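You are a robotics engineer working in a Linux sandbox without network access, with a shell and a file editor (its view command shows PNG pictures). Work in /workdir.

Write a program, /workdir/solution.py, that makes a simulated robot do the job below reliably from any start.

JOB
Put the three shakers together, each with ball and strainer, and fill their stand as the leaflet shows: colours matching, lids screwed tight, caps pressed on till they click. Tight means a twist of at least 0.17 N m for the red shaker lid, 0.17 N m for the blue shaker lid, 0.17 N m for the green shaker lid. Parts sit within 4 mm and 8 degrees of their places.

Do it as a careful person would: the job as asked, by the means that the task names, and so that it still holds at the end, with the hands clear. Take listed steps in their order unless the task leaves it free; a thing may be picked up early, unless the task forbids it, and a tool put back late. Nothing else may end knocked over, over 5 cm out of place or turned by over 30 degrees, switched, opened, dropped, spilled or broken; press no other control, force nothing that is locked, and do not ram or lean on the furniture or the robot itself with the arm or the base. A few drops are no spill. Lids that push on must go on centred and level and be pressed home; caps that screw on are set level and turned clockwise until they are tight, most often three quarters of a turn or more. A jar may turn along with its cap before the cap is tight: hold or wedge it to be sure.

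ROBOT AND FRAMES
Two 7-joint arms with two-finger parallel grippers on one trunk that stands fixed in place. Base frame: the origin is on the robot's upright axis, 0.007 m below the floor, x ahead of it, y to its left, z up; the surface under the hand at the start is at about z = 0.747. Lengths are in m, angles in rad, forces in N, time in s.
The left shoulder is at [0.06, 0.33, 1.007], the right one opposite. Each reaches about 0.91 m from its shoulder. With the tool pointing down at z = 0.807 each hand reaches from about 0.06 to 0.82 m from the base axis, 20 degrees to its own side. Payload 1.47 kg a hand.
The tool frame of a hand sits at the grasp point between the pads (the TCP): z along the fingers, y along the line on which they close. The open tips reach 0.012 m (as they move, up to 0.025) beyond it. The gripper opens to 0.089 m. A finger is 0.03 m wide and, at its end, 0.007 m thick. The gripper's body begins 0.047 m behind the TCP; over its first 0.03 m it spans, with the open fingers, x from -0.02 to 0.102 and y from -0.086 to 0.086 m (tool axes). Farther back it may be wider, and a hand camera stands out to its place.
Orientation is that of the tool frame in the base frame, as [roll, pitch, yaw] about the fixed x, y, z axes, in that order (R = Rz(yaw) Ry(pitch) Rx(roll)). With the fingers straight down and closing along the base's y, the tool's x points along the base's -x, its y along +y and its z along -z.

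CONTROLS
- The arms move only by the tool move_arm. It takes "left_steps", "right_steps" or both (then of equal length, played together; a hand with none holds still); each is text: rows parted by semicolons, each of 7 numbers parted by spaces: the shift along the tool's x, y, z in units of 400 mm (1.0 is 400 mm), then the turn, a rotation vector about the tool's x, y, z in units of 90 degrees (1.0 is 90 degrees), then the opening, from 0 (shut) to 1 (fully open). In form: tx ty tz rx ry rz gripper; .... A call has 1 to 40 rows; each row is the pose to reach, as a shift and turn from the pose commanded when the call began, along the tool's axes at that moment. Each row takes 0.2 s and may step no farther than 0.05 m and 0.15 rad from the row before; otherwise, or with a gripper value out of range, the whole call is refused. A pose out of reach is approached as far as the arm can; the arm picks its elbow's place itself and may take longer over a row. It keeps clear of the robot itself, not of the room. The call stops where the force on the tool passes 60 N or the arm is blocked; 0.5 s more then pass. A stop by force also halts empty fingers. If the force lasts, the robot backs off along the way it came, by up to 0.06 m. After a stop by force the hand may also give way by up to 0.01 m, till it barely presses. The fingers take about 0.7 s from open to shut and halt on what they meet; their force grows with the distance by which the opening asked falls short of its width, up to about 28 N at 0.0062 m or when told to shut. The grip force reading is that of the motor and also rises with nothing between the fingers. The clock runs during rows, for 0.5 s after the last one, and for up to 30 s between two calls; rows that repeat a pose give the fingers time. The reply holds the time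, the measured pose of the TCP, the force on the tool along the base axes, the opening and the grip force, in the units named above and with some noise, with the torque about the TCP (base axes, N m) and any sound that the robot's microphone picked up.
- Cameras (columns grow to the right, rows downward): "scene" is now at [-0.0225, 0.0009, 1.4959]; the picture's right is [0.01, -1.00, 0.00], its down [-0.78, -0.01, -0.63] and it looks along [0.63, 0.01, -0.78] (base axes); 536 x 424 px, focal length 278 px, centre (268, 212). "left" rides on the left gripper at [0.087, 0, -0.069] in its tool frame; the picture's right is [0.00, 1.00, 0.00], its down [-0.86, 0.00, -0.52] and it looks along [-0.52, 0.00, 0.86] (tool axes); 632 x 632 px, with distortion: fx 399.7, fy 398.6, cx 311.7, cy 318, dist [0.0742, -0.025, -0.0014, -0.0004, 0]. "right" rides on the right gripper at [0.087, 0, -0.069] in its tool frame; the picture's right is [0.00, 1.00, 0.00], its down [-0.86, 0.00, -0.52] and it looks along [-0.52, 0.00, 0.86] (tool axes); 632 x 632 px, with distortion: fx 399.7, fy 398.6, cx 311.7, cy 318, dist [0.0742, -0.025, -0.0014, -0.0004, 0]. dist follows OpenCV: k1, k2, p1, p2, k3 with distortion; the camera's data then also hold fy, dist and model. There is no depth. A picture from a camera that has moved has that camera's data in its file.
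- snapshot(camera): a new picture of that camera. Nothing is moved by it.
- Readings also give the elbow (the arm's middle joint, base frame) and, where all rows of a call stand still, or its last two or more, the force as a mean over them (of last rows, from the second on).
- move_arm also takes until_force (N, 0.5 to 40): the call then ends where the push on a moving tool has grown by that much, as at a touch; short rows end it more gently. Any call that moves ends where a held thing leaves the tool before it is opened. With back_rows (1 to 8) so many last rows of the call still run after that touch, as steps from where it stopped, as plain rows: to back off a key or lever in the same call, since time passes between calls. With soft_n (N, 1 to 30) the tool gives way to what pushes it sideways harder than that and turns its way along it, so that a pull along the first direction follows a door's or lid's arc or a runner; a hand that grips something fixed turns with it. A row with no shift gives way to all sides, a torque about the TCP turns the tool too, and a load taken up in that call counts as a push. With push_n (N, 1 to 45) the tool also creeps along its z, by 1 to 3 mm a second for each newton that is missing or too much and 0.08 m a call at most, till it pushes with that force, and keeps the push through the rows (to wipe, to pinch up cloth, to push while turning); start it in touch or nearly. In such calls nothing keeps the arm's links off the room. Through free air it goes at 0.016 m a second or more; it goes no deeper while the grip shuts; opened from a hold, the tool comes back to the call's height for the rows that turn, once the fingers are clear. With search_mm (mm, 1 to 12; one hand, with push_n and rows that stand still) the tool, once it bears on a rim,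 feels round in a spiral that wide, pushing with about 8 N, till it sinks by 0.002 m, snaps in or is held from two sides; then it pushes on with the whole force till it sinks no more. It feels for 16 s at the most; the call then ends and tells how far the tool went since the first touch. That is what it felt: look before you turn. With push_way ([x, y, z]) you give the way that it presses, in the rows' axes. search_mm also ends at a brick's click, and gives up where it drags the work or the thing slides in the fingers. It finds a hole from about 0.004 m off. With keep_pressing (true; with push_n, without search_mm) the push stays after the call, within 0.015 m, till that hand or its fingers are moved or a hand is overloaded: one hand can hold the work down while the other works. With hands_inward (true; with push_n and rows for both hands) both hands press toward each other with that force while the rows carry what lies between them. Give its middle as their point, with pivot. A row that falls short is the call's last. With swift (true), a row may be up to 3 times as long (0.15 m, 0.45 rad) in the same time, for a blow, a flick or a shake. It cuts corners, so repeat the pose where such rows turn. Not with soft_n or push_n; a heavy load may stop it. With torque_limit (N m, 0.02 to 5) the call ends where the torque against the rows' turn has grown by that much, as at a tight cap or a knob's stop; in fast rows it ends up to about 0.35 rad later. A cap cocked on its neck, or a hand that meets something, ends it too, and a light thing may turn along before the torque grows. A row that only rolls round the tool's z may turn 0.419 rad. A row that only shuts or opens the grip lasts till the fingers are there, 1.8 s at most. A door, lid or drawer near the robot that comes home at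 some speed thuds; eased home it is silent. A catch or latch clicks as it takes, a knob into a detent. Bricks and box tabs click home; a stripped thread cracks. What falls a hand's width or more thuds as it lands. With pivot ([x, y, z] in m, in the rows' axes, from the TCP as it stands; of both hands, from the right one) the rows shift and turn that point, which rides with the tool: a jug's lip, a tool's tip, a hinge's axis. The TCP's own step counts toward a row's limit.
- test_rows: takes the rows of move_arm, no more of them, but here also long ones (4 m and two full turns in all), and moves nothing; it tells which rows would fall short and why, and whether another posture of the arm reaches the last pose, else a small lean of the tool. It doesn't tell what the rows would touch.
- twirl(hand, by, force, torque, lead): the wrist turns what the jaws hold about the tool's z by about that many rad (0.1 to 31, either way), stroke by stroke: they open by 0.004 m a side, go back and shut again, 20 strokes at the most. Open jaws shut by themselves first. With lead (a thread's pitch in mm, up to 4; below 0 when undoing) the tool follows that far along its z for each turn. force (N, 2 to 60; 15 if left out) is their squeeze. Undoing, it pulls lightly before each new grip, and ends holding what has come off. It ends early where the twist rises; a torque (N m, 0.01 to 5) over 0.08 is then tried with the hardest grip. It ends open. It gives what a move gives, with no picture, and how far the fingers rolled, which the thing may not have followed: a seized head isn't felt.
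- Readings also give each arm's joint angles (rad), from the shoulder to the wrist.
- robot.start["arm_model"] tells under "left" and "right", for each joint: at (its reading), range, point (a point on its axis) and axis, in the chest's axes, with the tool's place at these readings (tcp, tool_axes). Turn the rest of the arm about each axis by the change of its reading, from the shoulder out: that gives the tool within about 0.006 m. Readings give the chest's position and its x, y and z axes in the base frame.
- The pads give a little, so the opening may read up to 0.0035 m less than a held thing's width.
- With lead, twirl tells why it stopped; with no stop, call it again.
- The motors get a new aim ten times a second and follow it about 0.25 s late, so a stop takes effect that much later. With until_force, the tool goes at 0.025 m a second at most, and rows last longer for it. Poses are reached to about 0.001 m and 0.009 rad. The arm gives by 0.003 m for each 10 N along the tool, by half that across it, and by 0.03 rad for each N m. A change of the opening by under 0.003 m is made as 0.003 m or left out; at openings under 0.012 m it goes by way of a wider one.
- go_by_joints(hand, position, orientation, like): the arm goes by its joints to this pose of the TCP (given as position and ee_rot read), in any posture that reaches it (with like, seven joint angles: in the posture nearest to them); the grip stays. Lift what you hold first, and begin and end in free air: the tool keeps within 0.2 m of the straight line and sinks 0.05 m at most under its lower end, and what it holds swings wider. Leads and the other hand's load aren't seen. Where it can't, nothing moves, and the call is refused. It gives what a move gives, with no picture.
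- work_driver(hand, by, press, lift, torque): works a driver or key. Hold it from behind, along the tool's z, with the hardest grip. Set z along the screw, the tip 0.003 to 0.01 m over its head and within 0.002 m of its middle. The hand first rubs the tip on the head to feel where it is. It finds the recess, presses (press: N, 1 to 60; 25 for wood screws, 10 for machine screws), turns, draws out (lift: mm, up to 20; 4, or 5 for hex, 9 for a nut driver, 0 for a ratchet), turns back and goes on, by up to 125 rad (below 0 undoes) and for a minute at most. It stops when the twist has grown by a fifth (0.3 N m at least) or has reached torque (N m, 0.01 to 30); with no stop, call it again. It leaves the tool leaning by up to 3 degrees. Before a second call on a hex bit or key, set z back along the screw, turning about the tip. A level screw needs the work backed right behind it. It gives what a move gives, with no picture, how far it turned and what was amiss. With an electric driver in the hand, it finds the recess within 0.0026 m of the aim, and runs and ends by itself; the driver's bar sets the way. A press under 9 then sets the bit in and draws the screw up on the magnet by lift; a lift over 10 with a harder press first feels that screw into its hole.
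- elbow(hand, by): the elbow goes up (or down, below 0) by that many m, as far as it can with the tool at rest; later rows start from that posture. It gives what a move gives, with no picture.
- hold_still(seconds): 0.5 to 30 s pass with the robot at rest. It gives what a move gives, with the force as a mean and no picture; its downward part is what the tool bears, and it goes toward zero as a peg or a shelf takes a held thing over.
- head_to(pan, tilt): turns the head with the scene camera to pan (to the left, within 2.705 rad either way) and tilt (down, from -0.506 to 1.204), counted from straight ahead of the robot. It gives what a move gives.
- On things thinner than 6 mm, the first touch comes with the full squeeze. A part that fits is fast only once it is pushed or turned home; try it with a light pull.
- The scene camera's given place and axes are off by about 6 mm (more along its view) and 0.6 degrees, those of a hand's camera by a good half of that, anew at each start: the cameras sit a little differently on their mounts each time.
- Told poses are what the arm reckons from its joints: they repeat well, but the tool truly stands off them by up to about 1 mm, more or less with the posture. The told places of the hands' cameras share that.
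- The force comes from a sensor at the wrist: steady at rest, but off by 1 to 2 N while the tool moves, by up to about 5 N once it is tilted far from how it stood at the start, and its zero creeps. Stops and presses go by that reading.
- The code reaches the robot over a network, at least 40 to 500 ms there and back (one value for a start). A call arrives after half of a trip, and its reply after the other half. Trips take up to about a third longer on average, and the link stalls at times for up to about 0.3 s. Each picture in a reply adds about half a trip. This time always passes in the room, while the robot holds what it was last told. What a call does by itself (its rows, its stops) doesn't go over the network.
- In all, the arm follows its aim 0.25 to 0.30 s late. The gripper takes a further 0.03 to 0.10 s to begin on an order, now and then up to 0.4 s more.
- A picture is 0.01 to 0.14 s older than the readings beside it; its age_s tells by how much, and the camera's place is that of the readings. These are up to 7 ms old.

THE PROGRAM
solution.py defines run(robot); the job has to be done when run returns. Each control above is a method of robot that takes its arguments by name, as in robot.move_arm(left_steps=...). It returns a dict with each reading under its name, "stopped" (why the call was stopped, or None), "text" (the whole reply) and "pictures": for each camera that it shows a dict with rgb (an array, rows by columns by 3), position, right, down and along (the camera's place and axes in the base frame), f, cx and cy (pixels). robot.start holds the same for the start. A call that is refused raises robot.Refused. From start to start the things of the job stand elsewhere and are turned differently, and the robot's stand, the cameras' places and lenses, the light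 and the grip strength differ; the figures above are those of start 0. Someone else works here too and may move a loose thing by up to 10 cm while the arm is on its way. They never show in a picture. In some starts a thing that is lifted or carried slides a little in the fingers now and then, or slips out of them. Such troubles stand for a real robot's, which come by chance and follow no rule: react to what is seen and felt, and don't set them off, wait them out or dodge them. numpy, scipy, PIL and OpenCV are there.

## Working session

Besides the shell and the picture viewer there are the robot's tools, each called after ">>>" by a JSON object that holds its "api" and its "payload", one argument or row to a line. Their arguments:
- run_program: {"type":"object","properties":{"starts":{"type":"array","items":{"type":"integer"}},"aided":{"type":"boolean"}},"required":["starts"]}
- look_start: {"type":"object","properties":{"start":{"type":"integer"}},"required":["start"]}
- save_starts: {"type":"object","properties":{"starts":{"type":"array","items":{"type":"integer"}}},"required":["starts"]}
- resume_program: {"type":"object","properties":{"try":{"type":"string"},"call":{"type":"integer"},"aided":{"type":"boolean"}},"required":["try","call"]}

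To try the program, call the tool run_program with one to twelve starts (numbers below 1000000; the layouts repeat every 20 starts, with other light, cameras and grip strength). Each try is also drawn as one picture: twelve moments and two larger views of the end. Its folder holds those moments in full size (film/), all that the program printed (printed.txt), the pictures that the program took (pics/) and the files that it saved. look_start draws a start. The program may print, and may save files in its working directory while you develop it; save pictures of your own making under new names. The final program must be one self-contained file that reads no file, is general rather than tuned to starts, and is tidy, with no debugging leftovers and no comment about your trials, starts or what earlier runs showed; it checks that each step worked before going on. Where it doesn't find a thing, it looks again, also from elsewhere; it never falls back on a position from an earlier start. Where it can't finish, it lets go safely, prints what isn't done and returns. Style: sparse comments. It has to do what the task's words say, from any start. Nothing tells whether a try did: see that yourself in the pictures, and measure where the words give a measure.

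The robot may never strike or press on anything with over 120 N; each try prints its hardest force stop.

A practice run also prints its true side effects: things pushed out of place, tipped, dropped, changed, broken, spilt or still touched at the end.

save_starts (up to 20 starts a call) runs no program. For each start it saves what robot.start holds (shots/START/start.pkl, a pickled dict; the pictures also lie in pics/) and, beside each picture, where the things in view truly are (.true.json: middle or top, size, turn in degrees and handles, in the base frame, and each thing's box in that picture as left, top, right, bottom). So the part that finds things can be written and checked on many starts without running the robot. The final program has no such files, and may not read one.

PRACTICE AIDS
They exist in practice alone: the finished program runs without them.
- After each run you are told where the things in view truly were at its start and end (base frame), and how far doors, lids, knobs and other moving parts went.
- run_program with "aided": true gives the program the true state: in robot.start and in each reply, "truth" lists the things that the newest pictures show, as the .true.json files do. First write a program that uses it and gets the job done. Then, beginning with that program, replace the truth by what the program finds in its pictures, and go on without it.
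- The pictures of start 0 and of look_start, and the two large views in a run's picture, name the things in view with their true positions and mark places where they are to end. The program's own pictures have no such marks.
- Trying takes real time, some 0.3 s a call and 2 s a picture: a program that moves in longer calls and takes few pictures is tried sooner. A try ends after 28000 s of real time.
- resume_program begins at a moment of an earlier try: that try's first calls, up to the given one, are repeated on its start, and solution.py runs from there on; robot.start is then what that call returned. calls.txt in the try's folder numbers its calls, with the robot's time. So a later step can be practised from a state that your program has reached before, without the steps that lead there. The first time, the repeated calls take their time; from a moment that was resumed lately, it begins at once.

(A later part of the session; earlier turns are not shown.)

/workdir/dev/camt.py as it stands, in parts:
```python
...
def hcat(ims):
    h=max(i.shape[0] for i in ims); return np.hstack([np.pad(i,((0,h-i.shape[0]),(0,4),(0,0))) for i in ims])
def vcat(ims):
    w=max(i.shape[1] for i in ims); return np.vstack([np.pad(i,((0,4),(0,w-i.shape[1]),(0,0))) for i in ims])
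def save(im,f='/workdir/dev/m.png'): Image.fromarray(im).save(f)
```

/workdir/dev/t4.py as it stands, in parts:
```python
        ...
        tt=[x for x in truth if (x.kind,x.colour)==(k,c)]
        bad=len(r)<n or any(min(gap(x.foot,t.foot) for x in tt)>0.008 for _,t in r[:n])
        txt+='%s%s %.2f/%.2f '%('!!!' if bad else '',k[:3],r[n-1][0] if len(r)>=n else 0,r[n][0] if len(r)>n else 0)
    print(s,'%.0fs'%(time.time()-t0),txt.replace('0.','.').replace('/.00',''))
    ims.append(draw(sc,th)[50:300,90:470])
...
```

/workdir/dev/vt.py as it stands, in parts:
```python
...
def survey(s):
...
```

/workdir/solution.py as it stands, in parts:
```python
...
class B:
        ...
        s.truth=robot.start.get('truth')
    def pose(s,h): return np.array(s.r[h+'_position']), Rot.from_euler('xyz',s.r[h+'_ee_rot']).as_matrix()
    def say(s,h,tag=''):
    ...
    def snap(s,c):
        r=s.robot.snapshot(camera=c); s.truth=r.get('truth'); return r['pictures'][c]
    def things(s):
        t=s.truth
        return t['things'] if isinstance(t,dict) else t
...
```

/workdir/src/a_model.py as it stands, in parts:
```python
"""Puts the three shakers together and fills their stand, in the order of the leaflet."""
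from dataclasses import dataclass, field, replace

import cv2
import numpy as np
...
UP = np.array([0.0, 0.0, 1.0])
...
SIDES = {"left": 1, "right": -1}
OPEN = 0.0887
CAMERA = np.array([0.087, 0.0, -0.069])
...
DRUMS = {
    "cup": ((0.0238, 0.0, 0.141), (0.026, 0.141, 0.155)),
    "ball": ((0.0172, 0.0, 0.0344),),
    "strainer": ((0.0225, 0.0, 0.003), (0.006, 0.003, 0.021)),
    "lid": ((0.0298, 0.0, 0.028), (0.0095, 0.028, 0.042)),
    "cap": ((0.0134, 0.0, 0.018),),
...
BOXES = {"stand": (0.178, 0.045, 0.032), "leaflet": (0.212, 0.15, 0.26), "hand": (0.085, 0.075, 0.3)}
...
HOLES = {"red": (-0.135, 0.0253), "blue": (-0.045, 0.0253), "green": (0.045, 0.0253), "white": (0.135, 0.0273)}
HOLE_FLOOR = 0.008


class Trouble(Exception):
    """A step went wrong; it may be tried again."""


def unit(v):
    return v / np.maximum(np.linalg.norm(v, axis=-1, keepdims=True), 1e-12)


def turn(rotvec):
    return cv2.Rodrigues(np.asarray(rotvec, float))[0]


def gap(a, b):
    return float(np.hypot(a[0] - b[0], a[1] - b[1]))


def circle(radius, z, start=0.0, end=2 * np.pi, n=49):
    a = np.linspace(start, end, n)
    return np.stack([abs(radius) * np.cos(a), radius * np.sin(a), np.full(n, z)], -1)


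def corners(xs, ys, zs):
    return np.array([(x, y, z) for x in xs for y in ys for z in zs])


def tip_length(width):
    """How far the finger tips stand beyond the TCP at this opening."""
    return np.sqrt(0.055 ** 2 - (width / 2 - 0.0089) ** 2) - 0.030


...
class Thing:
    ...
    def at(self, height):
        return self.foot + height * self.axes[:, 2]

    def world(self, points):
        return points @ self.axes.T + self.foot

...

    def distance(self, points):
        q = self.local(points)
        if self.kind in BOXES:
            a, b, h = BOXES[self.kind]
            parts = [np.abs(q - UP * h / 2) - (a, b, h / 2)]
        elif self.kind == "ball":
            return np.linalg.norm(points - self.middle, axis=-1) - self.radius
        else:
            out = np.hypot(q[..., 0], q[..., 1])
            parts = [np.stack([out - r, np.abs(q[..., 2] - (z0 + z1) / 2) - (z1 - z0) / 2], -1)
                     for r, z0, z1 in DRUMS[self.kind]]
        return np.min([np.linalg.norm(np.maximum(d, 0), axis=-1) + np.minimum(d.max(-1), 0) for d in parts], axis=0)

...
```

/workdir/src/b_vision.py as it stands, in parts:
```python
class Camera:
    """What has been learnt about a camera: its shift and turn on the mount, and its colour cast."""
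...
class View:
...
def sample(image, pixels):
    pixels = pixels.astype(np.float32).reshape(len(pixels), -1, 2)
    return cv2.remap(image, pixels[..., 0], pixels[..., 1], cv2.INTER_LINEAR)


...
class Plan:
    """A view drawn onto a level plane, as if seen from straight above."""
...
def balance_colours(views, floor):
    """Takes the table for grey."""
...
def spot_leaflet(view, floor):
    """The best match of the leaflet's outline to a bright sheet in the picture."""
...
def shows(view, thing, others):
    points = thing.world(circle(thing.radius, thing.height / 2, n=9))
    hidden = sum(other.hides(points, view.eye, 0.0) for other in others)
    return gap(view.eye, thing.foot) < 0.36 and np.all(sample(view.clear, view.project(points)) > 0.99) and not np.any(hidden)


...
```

```bash
cd /workdir/dev && sed -i 's/for x in tt)>0.008/for x in tt or [t])>0.008/' t4.py && sed -i "s/^    print(s,'%.0fs'/    txt+=str([(round(a,2),t.foot[:2].round(2).tolist()) for a,t in r[:6] if min(gap(x.foot,t.foot) for x in tt)>.008])\n&/" t4.py && (OMP_NUM_THREADS=1 python3 t4.py 0 21 22 23 24 & OMP_NUM_THREADS=1 python3 t4.py 25 26 27 28 29; wait); python3 -c "
from camt import *
save(vcat([np.array(Image.open(f)) for f in('m0.png','m25.png')]))"
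```

```text
25 8s leaf[-3.  8.] .35 !!!cup .60 cup .78 !!!cup .36/.23 lid .77 lid .81 lid .82 cap .85 cap .72 cap .75 tub .70 str .58 bal .36/.29 [(.29, [.57, -.12]), (.22, [.53, .62]), (.21, [.53, .58])]
26 7s leaf[-12.  -2.] .52 cup .76 cup .80 cup .36/.19 lid .79 lid .79 lid .75 cap .83 cap .79 cap .78 tub .72 str .57 !!!bal .30/.24 [(.34, [.53, -.71]), (.3, [.63, -.7]), (.24, [.48, .65]), (.23, [.47, .69])]
27 7s leaf[-5. 1.] .50 cup .74/.18 cup .75 !!!cup .44/.39 lid .84 lid .82/.44 lid .81 cap .86 cap .81 cap .78 tub .50/.12 str .55 bal .40/.27 [(.27, [.59, -.63]), (.22, [.69, -.62]), (.15, [.5, -.04])]
28 4s leaf[4. 3.] .57 !!!cup .45/.31 cup .78 cup .59/.13 !!!lid .38 !!!lid .26 !!!lid .00 !!!cap .00 !!!cap .41/.18 !!!cap .00 tub .27 !!!str .00 !!!bal .31/.20 [(.31, [.76, .04]), (.2, [.49, .56]), (.2, [.49, .53]), (.18, [.54, .54])]
29 7s leaf[-11.  -6.] .46 cup .71 cup .74 cup .55/.28 lid .81 lid .81 lid .83/.35 cap .81 cap .80 cap .76 tub .71 str .44 bal .32/.28 [(.28, [.81, .31]), (.25, [.51, .64]), (.24, [.49, .14])]
0 7s leaf[-.  3.] .48 cup .77 cup .58 cup .30/.19 lid .79 lid .77 lid .84 cap .82 cap .86 cap .85 tub .65 str .45/.11 bal .34/.32 [(.32, [.52, -.7]), (.28, [.62, -.69]), (.24, [.45, .68])]
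21 7s leaf[-11.   2.] .48 cup .48 cup .48 cup .47 lid .85 lid .84 lid .85 cap .82 cap .87 cap .83 tub .66 str .44 !!!bal .26/.24 [(.29, [.81, .27]), (.26, [.4, .52]), (.24, [.55, -.54]), (.23, [.66, -.53])]
22 7s leaf[-4.  7.] .23 cup .79 cup .63 cup .53 lid .80 lid .85 lid .80 cap .76 cap .84 cap .80 tub .64 str .48 bal .28/.26 [(.26, [.62, -.65]), (.25, [.69, .36]), (.24, [.52, -.65])]
23 7s leaf[-6. 11.] .38 cup .47 !!!cup .19 cup .66/.26 lid .76 lid .79 lid .80 cap .83 cap .75 cap .67/.15 tub .69 str .60 bal .38/.26 [(.26, [.57, .15]), (.22, [.46, .57]), (.21, [.45, .61])]
24 7s leaf[-11.  -5.] .36 !!!cup .45/.31 cup .47/.16 !!!cup .00 lid .81 lid .68/.16 lid .81/.15 cap .84 cap .79 cap .72 tub .70 !!!str .45 !!!bal .27/.24 [(.37, [.63, .36]), (.31, [.8, .38]), (.24, [.51, -.61]), (.23, [.5, .02]), (.21, [.61, -.62])]
```

View /workdir/dev/m.png

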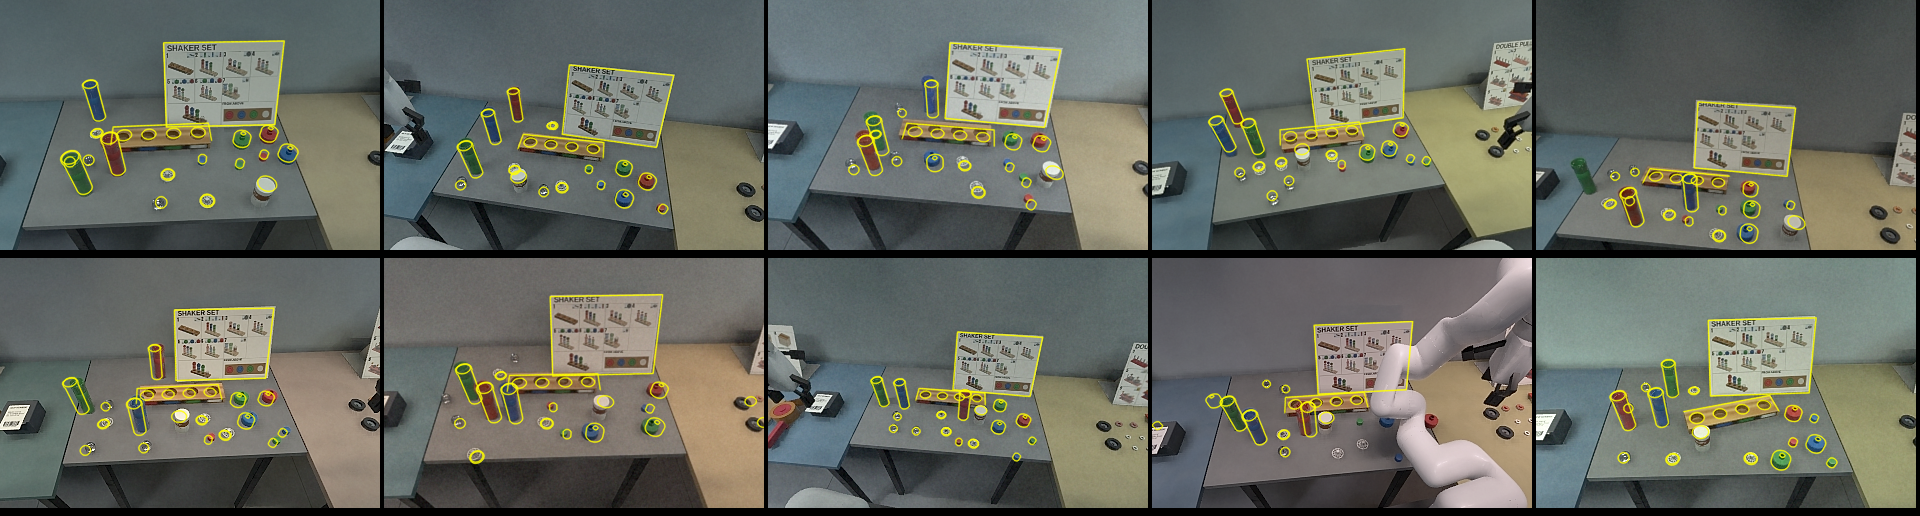

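```bash
cd /workdir/dev && cat > t5.py <<'EOF'
from vt import *
rows=[];rows2=[]
for s in (0,21,22,23,24,25,26,27,29):
    views,truth,cams=survey(s); fl=truth[0].foot[2]
    balance_colours(views,fl)
    r=[]
    for t in truth:
        if t.kind=='ball':
            for v in [v for v in views if shows(v,t,[x for x in truth if x is not t])][:6]:
                p=Plan(v,fl+.0172,t.foot,0.03,0.0006); r.append(sample(v.picture['rgb'],p.pixels))
    rows.append(hcat(r))
    if s in (23,24,25,27):
        r=[]
        for v in (views[0],views[5],views[6]):
            r.append(cv2.resize(v.picture['rgb'],(310,310)))
            r.append(cv2.resize(np.clip(np.dstack([v.ink(c)/(v.ink('white')+6) for c in('red','green','blue')])*600,0,255).astype('u1'),(310,310)))
        rows2.append(hcat(r))
save(vcat(rows)); save(vcat(rows2),'a.png')
EOF
python3 t5.py
```

```text
(no output)
```

View /workdir/dev/m.png

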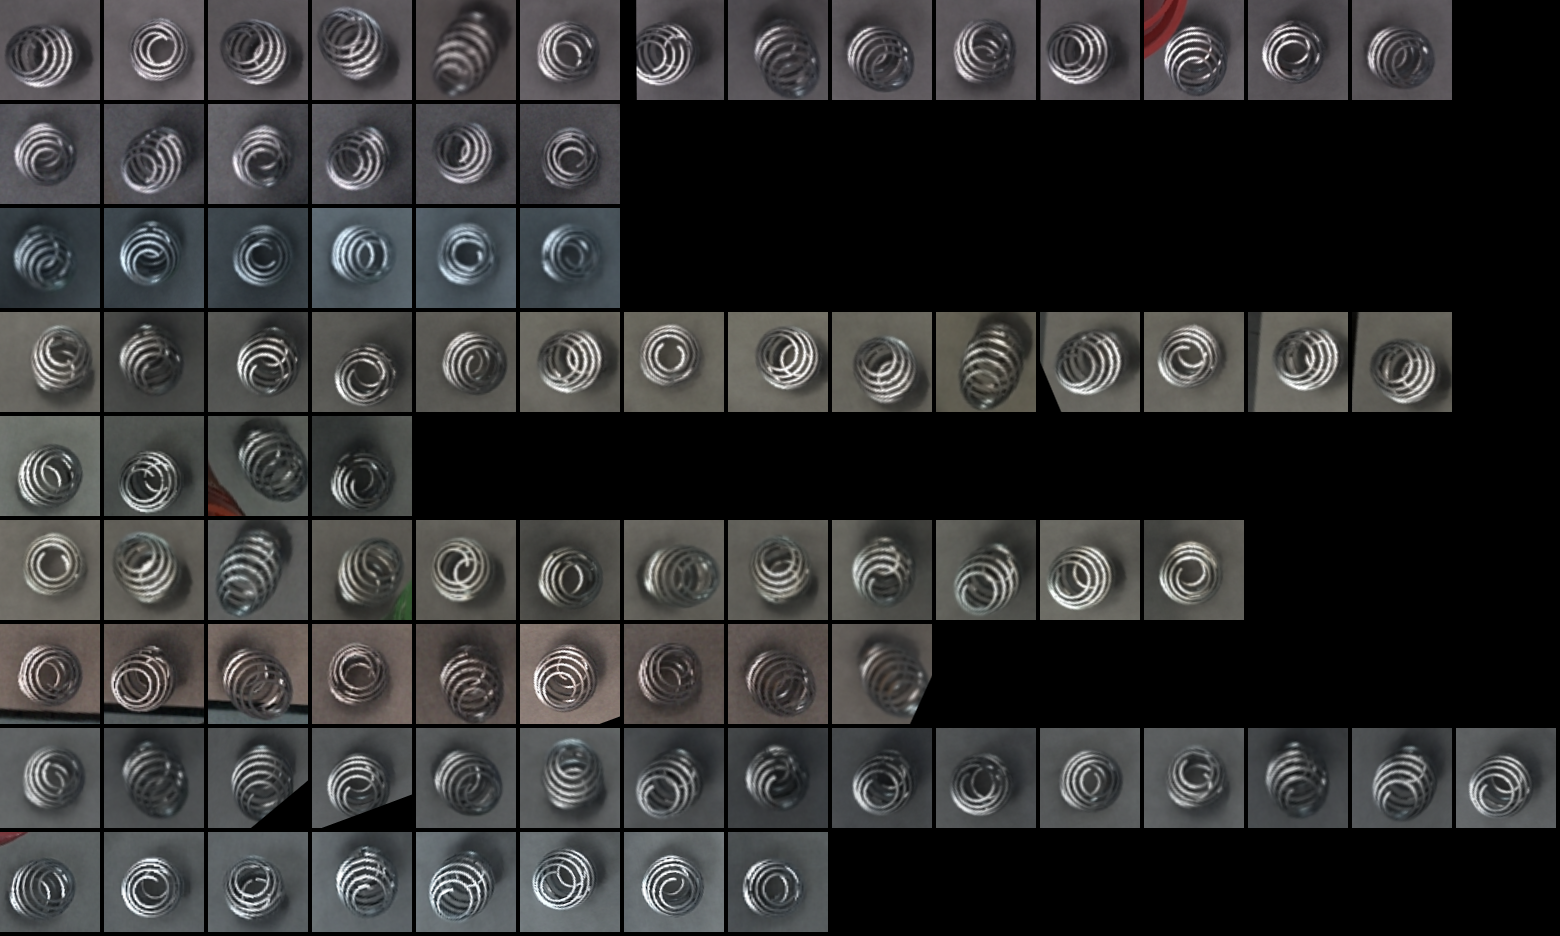

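View /workdir/dev/a.png

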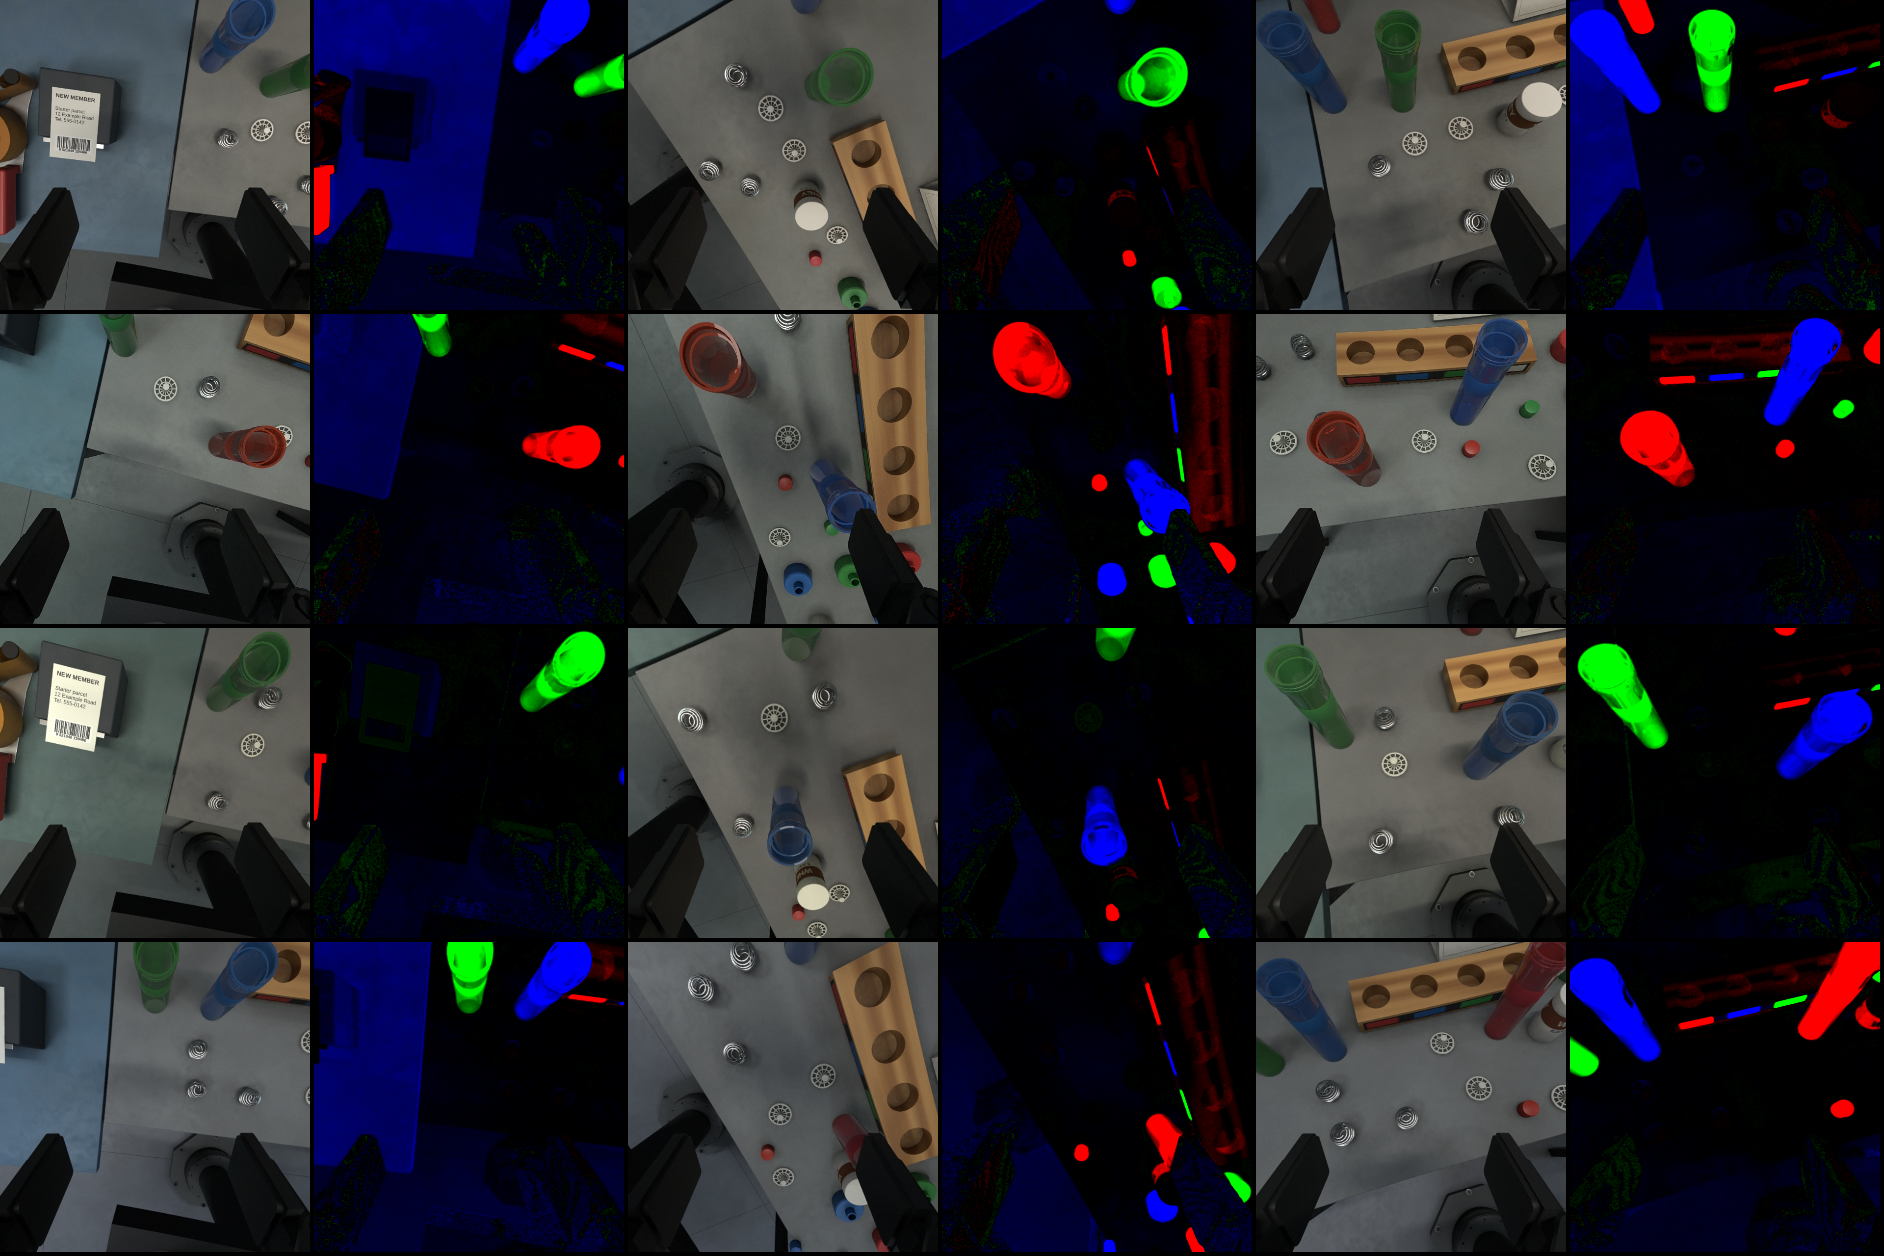

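```bash
cd /workdir && cat > src/c_motion.py <<'EOF'

@dataclass
class Pose:
    """A tool pose with level jaws: the fingers lean outward by the tilt, in the direction of the yaw."""
    place: np.ndarray
    yaw: float = 0.0
    tilt: float = 0.0

    @property
    def axes(self):
        c, s, ct, st = np.cos(self.yaw), np.sin(self.yaw), np.cos(self.tilt), np.sin(self.tilt)
        return np.array([[c * ct, s, c * st], [s * ct, -c, s * st], [st, 0, -ct]])

    @property
    def ahead(self):
        return np.array([np.cos(self.yaw), np.sin(self.yaw), 0.0])

    def shifted(self, by):
        return replace(self, place=self.place + by)

    def towards(self, end, step, swing):
        """Even steps from here to the end pose."""
        way, yaw, tilt = end.place - self.place, end.yaw - self.yaw, end.tilt - self.tilt
        n = 1 + int(max(np.linalg.norm(way) / step, np.hypot(yaw, tilt) / swing))
        return [Pose(self.place + s * way, self.yaw + s * yaw, self.tilt + s * tilt) for s in np.arange(1, n + 1) / n]


def grip_pose(thing, yaw, tilt, grip=None):
    width, height, depth = grip or GRIPS[thing.kind]
    lowest = FINGER_ROOM + depth * np.cos(tilt) + 0.015 * abs(np.sin(tilt))
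    pose = Pose(thing.at(max(height, lowest)), yaw, tilt)
    return pose.shifted(pose.axes[:, 2] * (depth - tip_length(width)))


def eye_pose(eye, yaw, tilt):
    pose = Pose(np.array(eye, float), yaw, tilt)
    return pose.shifted(-pose.axes @ CAMERA)


@cache
def hand_points(width):
    y, tip = width / 2, tip_length(width)
    blocks = (((-0.015, 0.015), (y, y + 0.007), (tip - 0.012, tip), 0.008),
              ((-0.015, 0.015), (y, y + 0.014), (tip - 0.042, tip - 0.012), 0.015),
              ((-0.015, 0.015), (y, y + 0.021), (tip - 0.06, tip - 0.042), 0.015),
              ((-0.02, 0.02), (0.01, y + 0.043), (-0.085, -0.047), 0.02),
              ((-0.055, 0.04), (0.012, 0.052), (-0.3, -0.077), 0.026),
              ((0.02, 0.112), (0.008, 0.025), (-0.11, -0.053), 0.02))
    half = np.vstack([corners(*(np.linspace(a, b, 2 + int((b - a) / step - 0.01)) for a, b in spans))
                      for *spans, step in blocks])
    return np.vstack([half, half * (1, -1, 1)])


class Hand:
    def __init__(self, robot, name):
        self.robot, self.name, self.side = robot, name, SIDES[name]
        self.shoulder = np.array([0.06, 0.33 * self.side, 1.007])
        self.home = Pose(np.array([0.3, 0.5 * self.side, 1.1]))
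        self.camera = Camera()
        self.reply = robot.start
        self.aim = self.tool
        yaw = np.arctan2(self.aim[1][1, 0], self.aim[1][0, 0])
        wound = self.side * self.reading("joint angles")[6]
        self.pose = Pose(self.aim[0], yaw + 2 * np.pi * np.round((wound - yaw) / (2 * np.pi)))
        self.opening = OPEN
        self.load = None
        self.in_hand = None

    def reading(self, name):
        return np.array(self.reply[f"{self.name}_{name}"], float)

    @property
    def tool(self):
        return self.reading("position"), Rotation.from_euler("xyz", self.reading("ee_rot")).as_matrix()

    def take(self, thing):
        """Notes where the thing sits in the fingers."""
        place, axes = self.tool
        self.load, self.in_hand = thing, replace(thing, foot=(thing.foot - place) @ axes, axes=axes.T @ thing.axes)

    def look(self):
        picture = self.robot.snapshot(camera=self.name)["pictures"][self.name]
        return View(picture, self.camera, self.tool, float(self.reading("width")))

    def play(self, poses, **options):
        place, axes = self.aim
        rows = [(*(pose.place - place) @ axes / 0.4, *Rotation.from_matrix(axes.T @ pose.axes).as_rotvec() / (np.pi / 2),
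                 min(self.opening / OPEN, 1.0)) for pose in poses]
        steps = ";".join(" ".join(f"{value:.6f}" for value in row) for row in rows)
        self.reply = self.robot.move_arm(**{f"{self.name}_steps": steps}, **options)
        place, axes = self.tool
        self.pose = poses[-1]
        miss = place - self.pose.place, Rotation.from_matrix(axes @ self.pose.axes.T).as_rotvec()
        arrived = not self.reply["stopped"] and np.linalg.norm(miss[0]) < 0.005 and np.linalg.norm(miss[1]) < 0.05
        if arrived and "push_n" not in options:
            # Each call lands with its own small error, so only a part of the miss belongs to the aim.
            self.aim = self.pose.place + 0.4 * miss[0], turn(0.4 * miss[1]) @ self.pose.axes
        else:
            nearest = min(poses, key=lambda pose: np.linalg.norm(pose.place - place) + np.linalg.norm(pose.axes - axes))
            self.aim, self.pose = (place, axes), replace(nearest, place=place)
        if self.load:
            self.load.foot, self.load.axes = place + axes @ self.in_hand.foot, axes @ self.in_hand.axes
            if self.reading("width") < GRIPS[self.load.kind][0] - 0.007:
                lost, self.load = self.load, None
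                raise Trouble(f"the {lost} slipped out of the fingers")
        return arrived

    def follow(self, path, step=0.035, swing=0.13, **options):
        """Moves through the poses and tells whether it got to the last."""
        poses = [pose for start, end in zip([self.pose] + path, path) for pose in start.towards(end, step, swing)]
        poses.append(path[-1])
        count = min(40, int(2.8 / swing))
        return all(self.play(poses[i:i + count], **options) for i in range(0, len(poses), count))

    def go(self, *path, **options):
        if not self.follow(list(path), **options):
            raise Trouble(f"the {self.name} arm fell short ({self.reply['stopped'] or 'out of reach'})")

    def lower(self, pose, force=4.0):
        """Sinks towards the pose until it touches something. Gives the height that is left."""
        for _ in range(4):
            before = self.pose.place[2]
            if self.follow([pose], step=0.005, swing=0.07, until_force=force) or before - self.pose.place[2] < 0.0015:
                break
            if self.pose.place[2] - pose.place[2] < 0.005:
                break
        return self.tool[0][2] - pose.place[2]

    def jaws(self, opening):
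        self.opening = opening
        self.play([self.pose] * 4)
        return float(self.reading("width"))

    def bearing(self, place):
        return np.arctan2(place[1] - self.shoulder[1], place[0] - self.shoulder[0])

    def wrist(self, pose):
        along = pose.axes[:, 2]
        flange = pose.place - 0.247 * along
        back = self.shoulder - flange
        return flange + 0.076 * unit(back - along * (back @ along))

    def slack(self, pose):
        """How much farther the arm could stretch, or fold."""
        stretch = np.linalg.norm(self.wrist(pose) - self.shoulder)
        return min(0.636 - stretch, stretch - 0.17)

    def within_reach(self, pose):
        for _ in range(60):
            if self.slack(pose) >= 0:
                break
            inward = np.sign(gap(self.wrist(pose), self.shoulder) - 0.3) * unit((self.shoulder - pose.place) * (1, 1, 0))
            pose = pose.shifted(0.004 * inward)
        return pose

    def clearance(self, pose, width, obstacles, load=None):
        points = hand_points(round(float(min(width, OPEN)), 3))
        if load:
            points = np.vstack([points, load.skin()])
        points = points @ pose.axes.T + pose.place
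        wrist = self.wrist(pose)
        forearm = wrist + np.outer((0, 0.06, 0.12, 0.18), unit(self.shoulder + UP * 0.1 - wrist))
        spine = pose.place - np.outer((0.04, 0.13, 0.22), pose.axes[:, 2])
        room = 0.1
        for thing in obstacles:
            rough = thing.distance(np.vstack([forearm, spine, points[-1]]))
            room = min(room, rough[:4].min() - 0.06, thing.distance(points).min() if rough[4:].min() < 0.16 else room)
        return room

    def route(self, end, obstacles):
        """The lowest way to the pose that keeps clear of things."""
        load = self.in_hand if self.load else None
        width = self.reading("width") if load else max(self.opening, self.reading("width"))
        wanted = min(0.025, *(0.8 * self.clearance(pose, width, obstacles, load) for pose in (self.pose, end)))
        low, best = max(self.pose.place[2], end.place[2]), (-1.0, None)
        for z in np.arange(low, max(low, 1.12) + 0.05, 0.04):
            turns = [self.pose] + [pose.shifted(UP * (z - pose.place[2])) for pose in (self.pose, end)] + [end]
            legs = [[self.within_reach(pose) for pose in a.towards(b, 0.034, 0.125)] for a, b in zip(turns, turns[1:])]
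            room = min(self.clearance(pose, width, obstacles, load) for leg in legs for pose in leg)
            if room > best[0]:
                best = room, [pose for leg in legs for pose in leg + leg[-1:]] + [end]
            if room >= wanted:
                break
        if best[0] < min(0.003, wanted - 0.003):
            raise Trouble(f"there is no clear way for the {self.name} hand")
        return best[1]

    def best_yaw(self, thing, tilt, room, obstacles):
        """The cost and yaw of the best grip on the thing with this tilt, with the jaws opened by room."""
        bearing, best = self.bearing(thing.foot), (np.inf, None)
        for off in sorted(np.arange(-11, 12) * 0.2, key=abs):
            pose = grip_pose(thing, bearing + off, tilt)
            slack = min(self.slack(pose), self.slack(pose.shifted(UP * HOVER)))
            cost = abs(off) * (0.15 + 0.4 * abs(tilt)) + 8 * max(0, 0.03 - slack)
            if slack > 0 and cost < best[0] and abs(off * tilt) < 1.1:
                clear = self.clearance(pose, GRIPS[thing.kind][0] + room, obstacles)
                cost += (max(0, 0.026 - clear) / 0.018) ** 2
                if clear > 0.005 and cost < best[0]:
                    best = cost, pose.yaw
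        return best

EOF
python3 - <<'EOF'
a=open('/workdir/src/a_model.py').read()
a=a.replace('from dataclasses import dataclass, field, replace\n','from dataclasses import dataclass, field, replace\nfrom functools import cache\n')
a=a.replace('''HOLE_FLOOR = 0.008
''','''HOLE_FLOOR = 0.008

# Width between the pads, height of the grip and how far the finger tips reach past the part's axis.
GRIPS = {
    "cup": (0.0515, 0.147, 0.02),
    "ball": (0.0344, 0.0, 0.012),
    "strainer": (0.0121, 0.0, 0.012),
    "lid": (0.0593, 0.0, 0.012),
    "cap": (0.0267, 0.0, 0.012),
    "tub": (0.054, 0.076, 0.018),
    "shaker": (0.0593, 0.156, 0.018),
}
SIDE_GRIP = (0.0471, 0.08, 0.022)
FINGER_ROOM = 0.0055
HOVER = 0.045
''')
a=a.replace('''    def distance(self, points):''','''    def skin(self):
        """Points all over the thing, from the top down."""
        if self.kind in BOXES:
            a, b, h = BOXES[self.kind]
            return self.world(corners(np.linspace(-a, a, 19), np.linspace(-b, b, 6), np.linspace(h, 0, 2 + int(h / 0.02))))
        return self.world(np.vstack([circle(r, z, n=11) for r, z0, z1 in DRUMS[self.kind][::-1]
                                     for z in np.linspace(z1, z0, 2 + int((z1 - z0) / 0.03))]))

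    def distance(self, points):''')
open('/workdir/src/a_model.py','w').write(a)
EOF
cat > dev/collect.py <<'EOF'

import json
SURVEY = ((0.38, 0.42, 1.15, 0, 0.54), (0.58, 0.44, 1.15, 0, 0.54), (0.77, 0.4, 1.16, 0, 0.65), (0.76, 0.13, 1.16, -0.2, 0.65),
          (0.56, 0.12, 1.15, -0.2, 0.54), (0.38, 0.13, 1.15, -0.2, 0.54), (0.5, 0.08, 1.13, -1.9, 0.3), (0.6, 0.3, 1.11, 1.2, 0.25), (0.58, 0.28, 1.33, 0, 0.6))
def run(robot):
    hands=[Hand(robot,h) for h in SIDES]; log={}
    for h in hands:
        print(h.pose.yaw); up=replace(h.pose,place=np.array([*h.pose.place[:2],1.1])); h.go(up,up,replace(h.home,yaw=up.yaw/2),h.home)
    def snap(c,k):
        log[k]=robot.snapshot(camera=c).get('truth')
    snap('scene','scene')
    for h in hands:
        e=[]
        for i,(x,y,z,yaw,t) in enumerate(SURVEY):
            p=h.within_reach(eye_pose((x,y*h.side,z),yaw*h.side,t)); h.go(p,p); snap(h.name,h.name+str(i)); e.append(h.tool[0]-p.place)
        h.go(h.home); print((np.sqrt(np.mean(np.square(e),0))*1000).round(2))
    json.dump(log,open('log.json','w'))
EOF
cat src/*.py dev/collect.py > solution.py; python3 -c "import solution"
```

```text
(no output)
```

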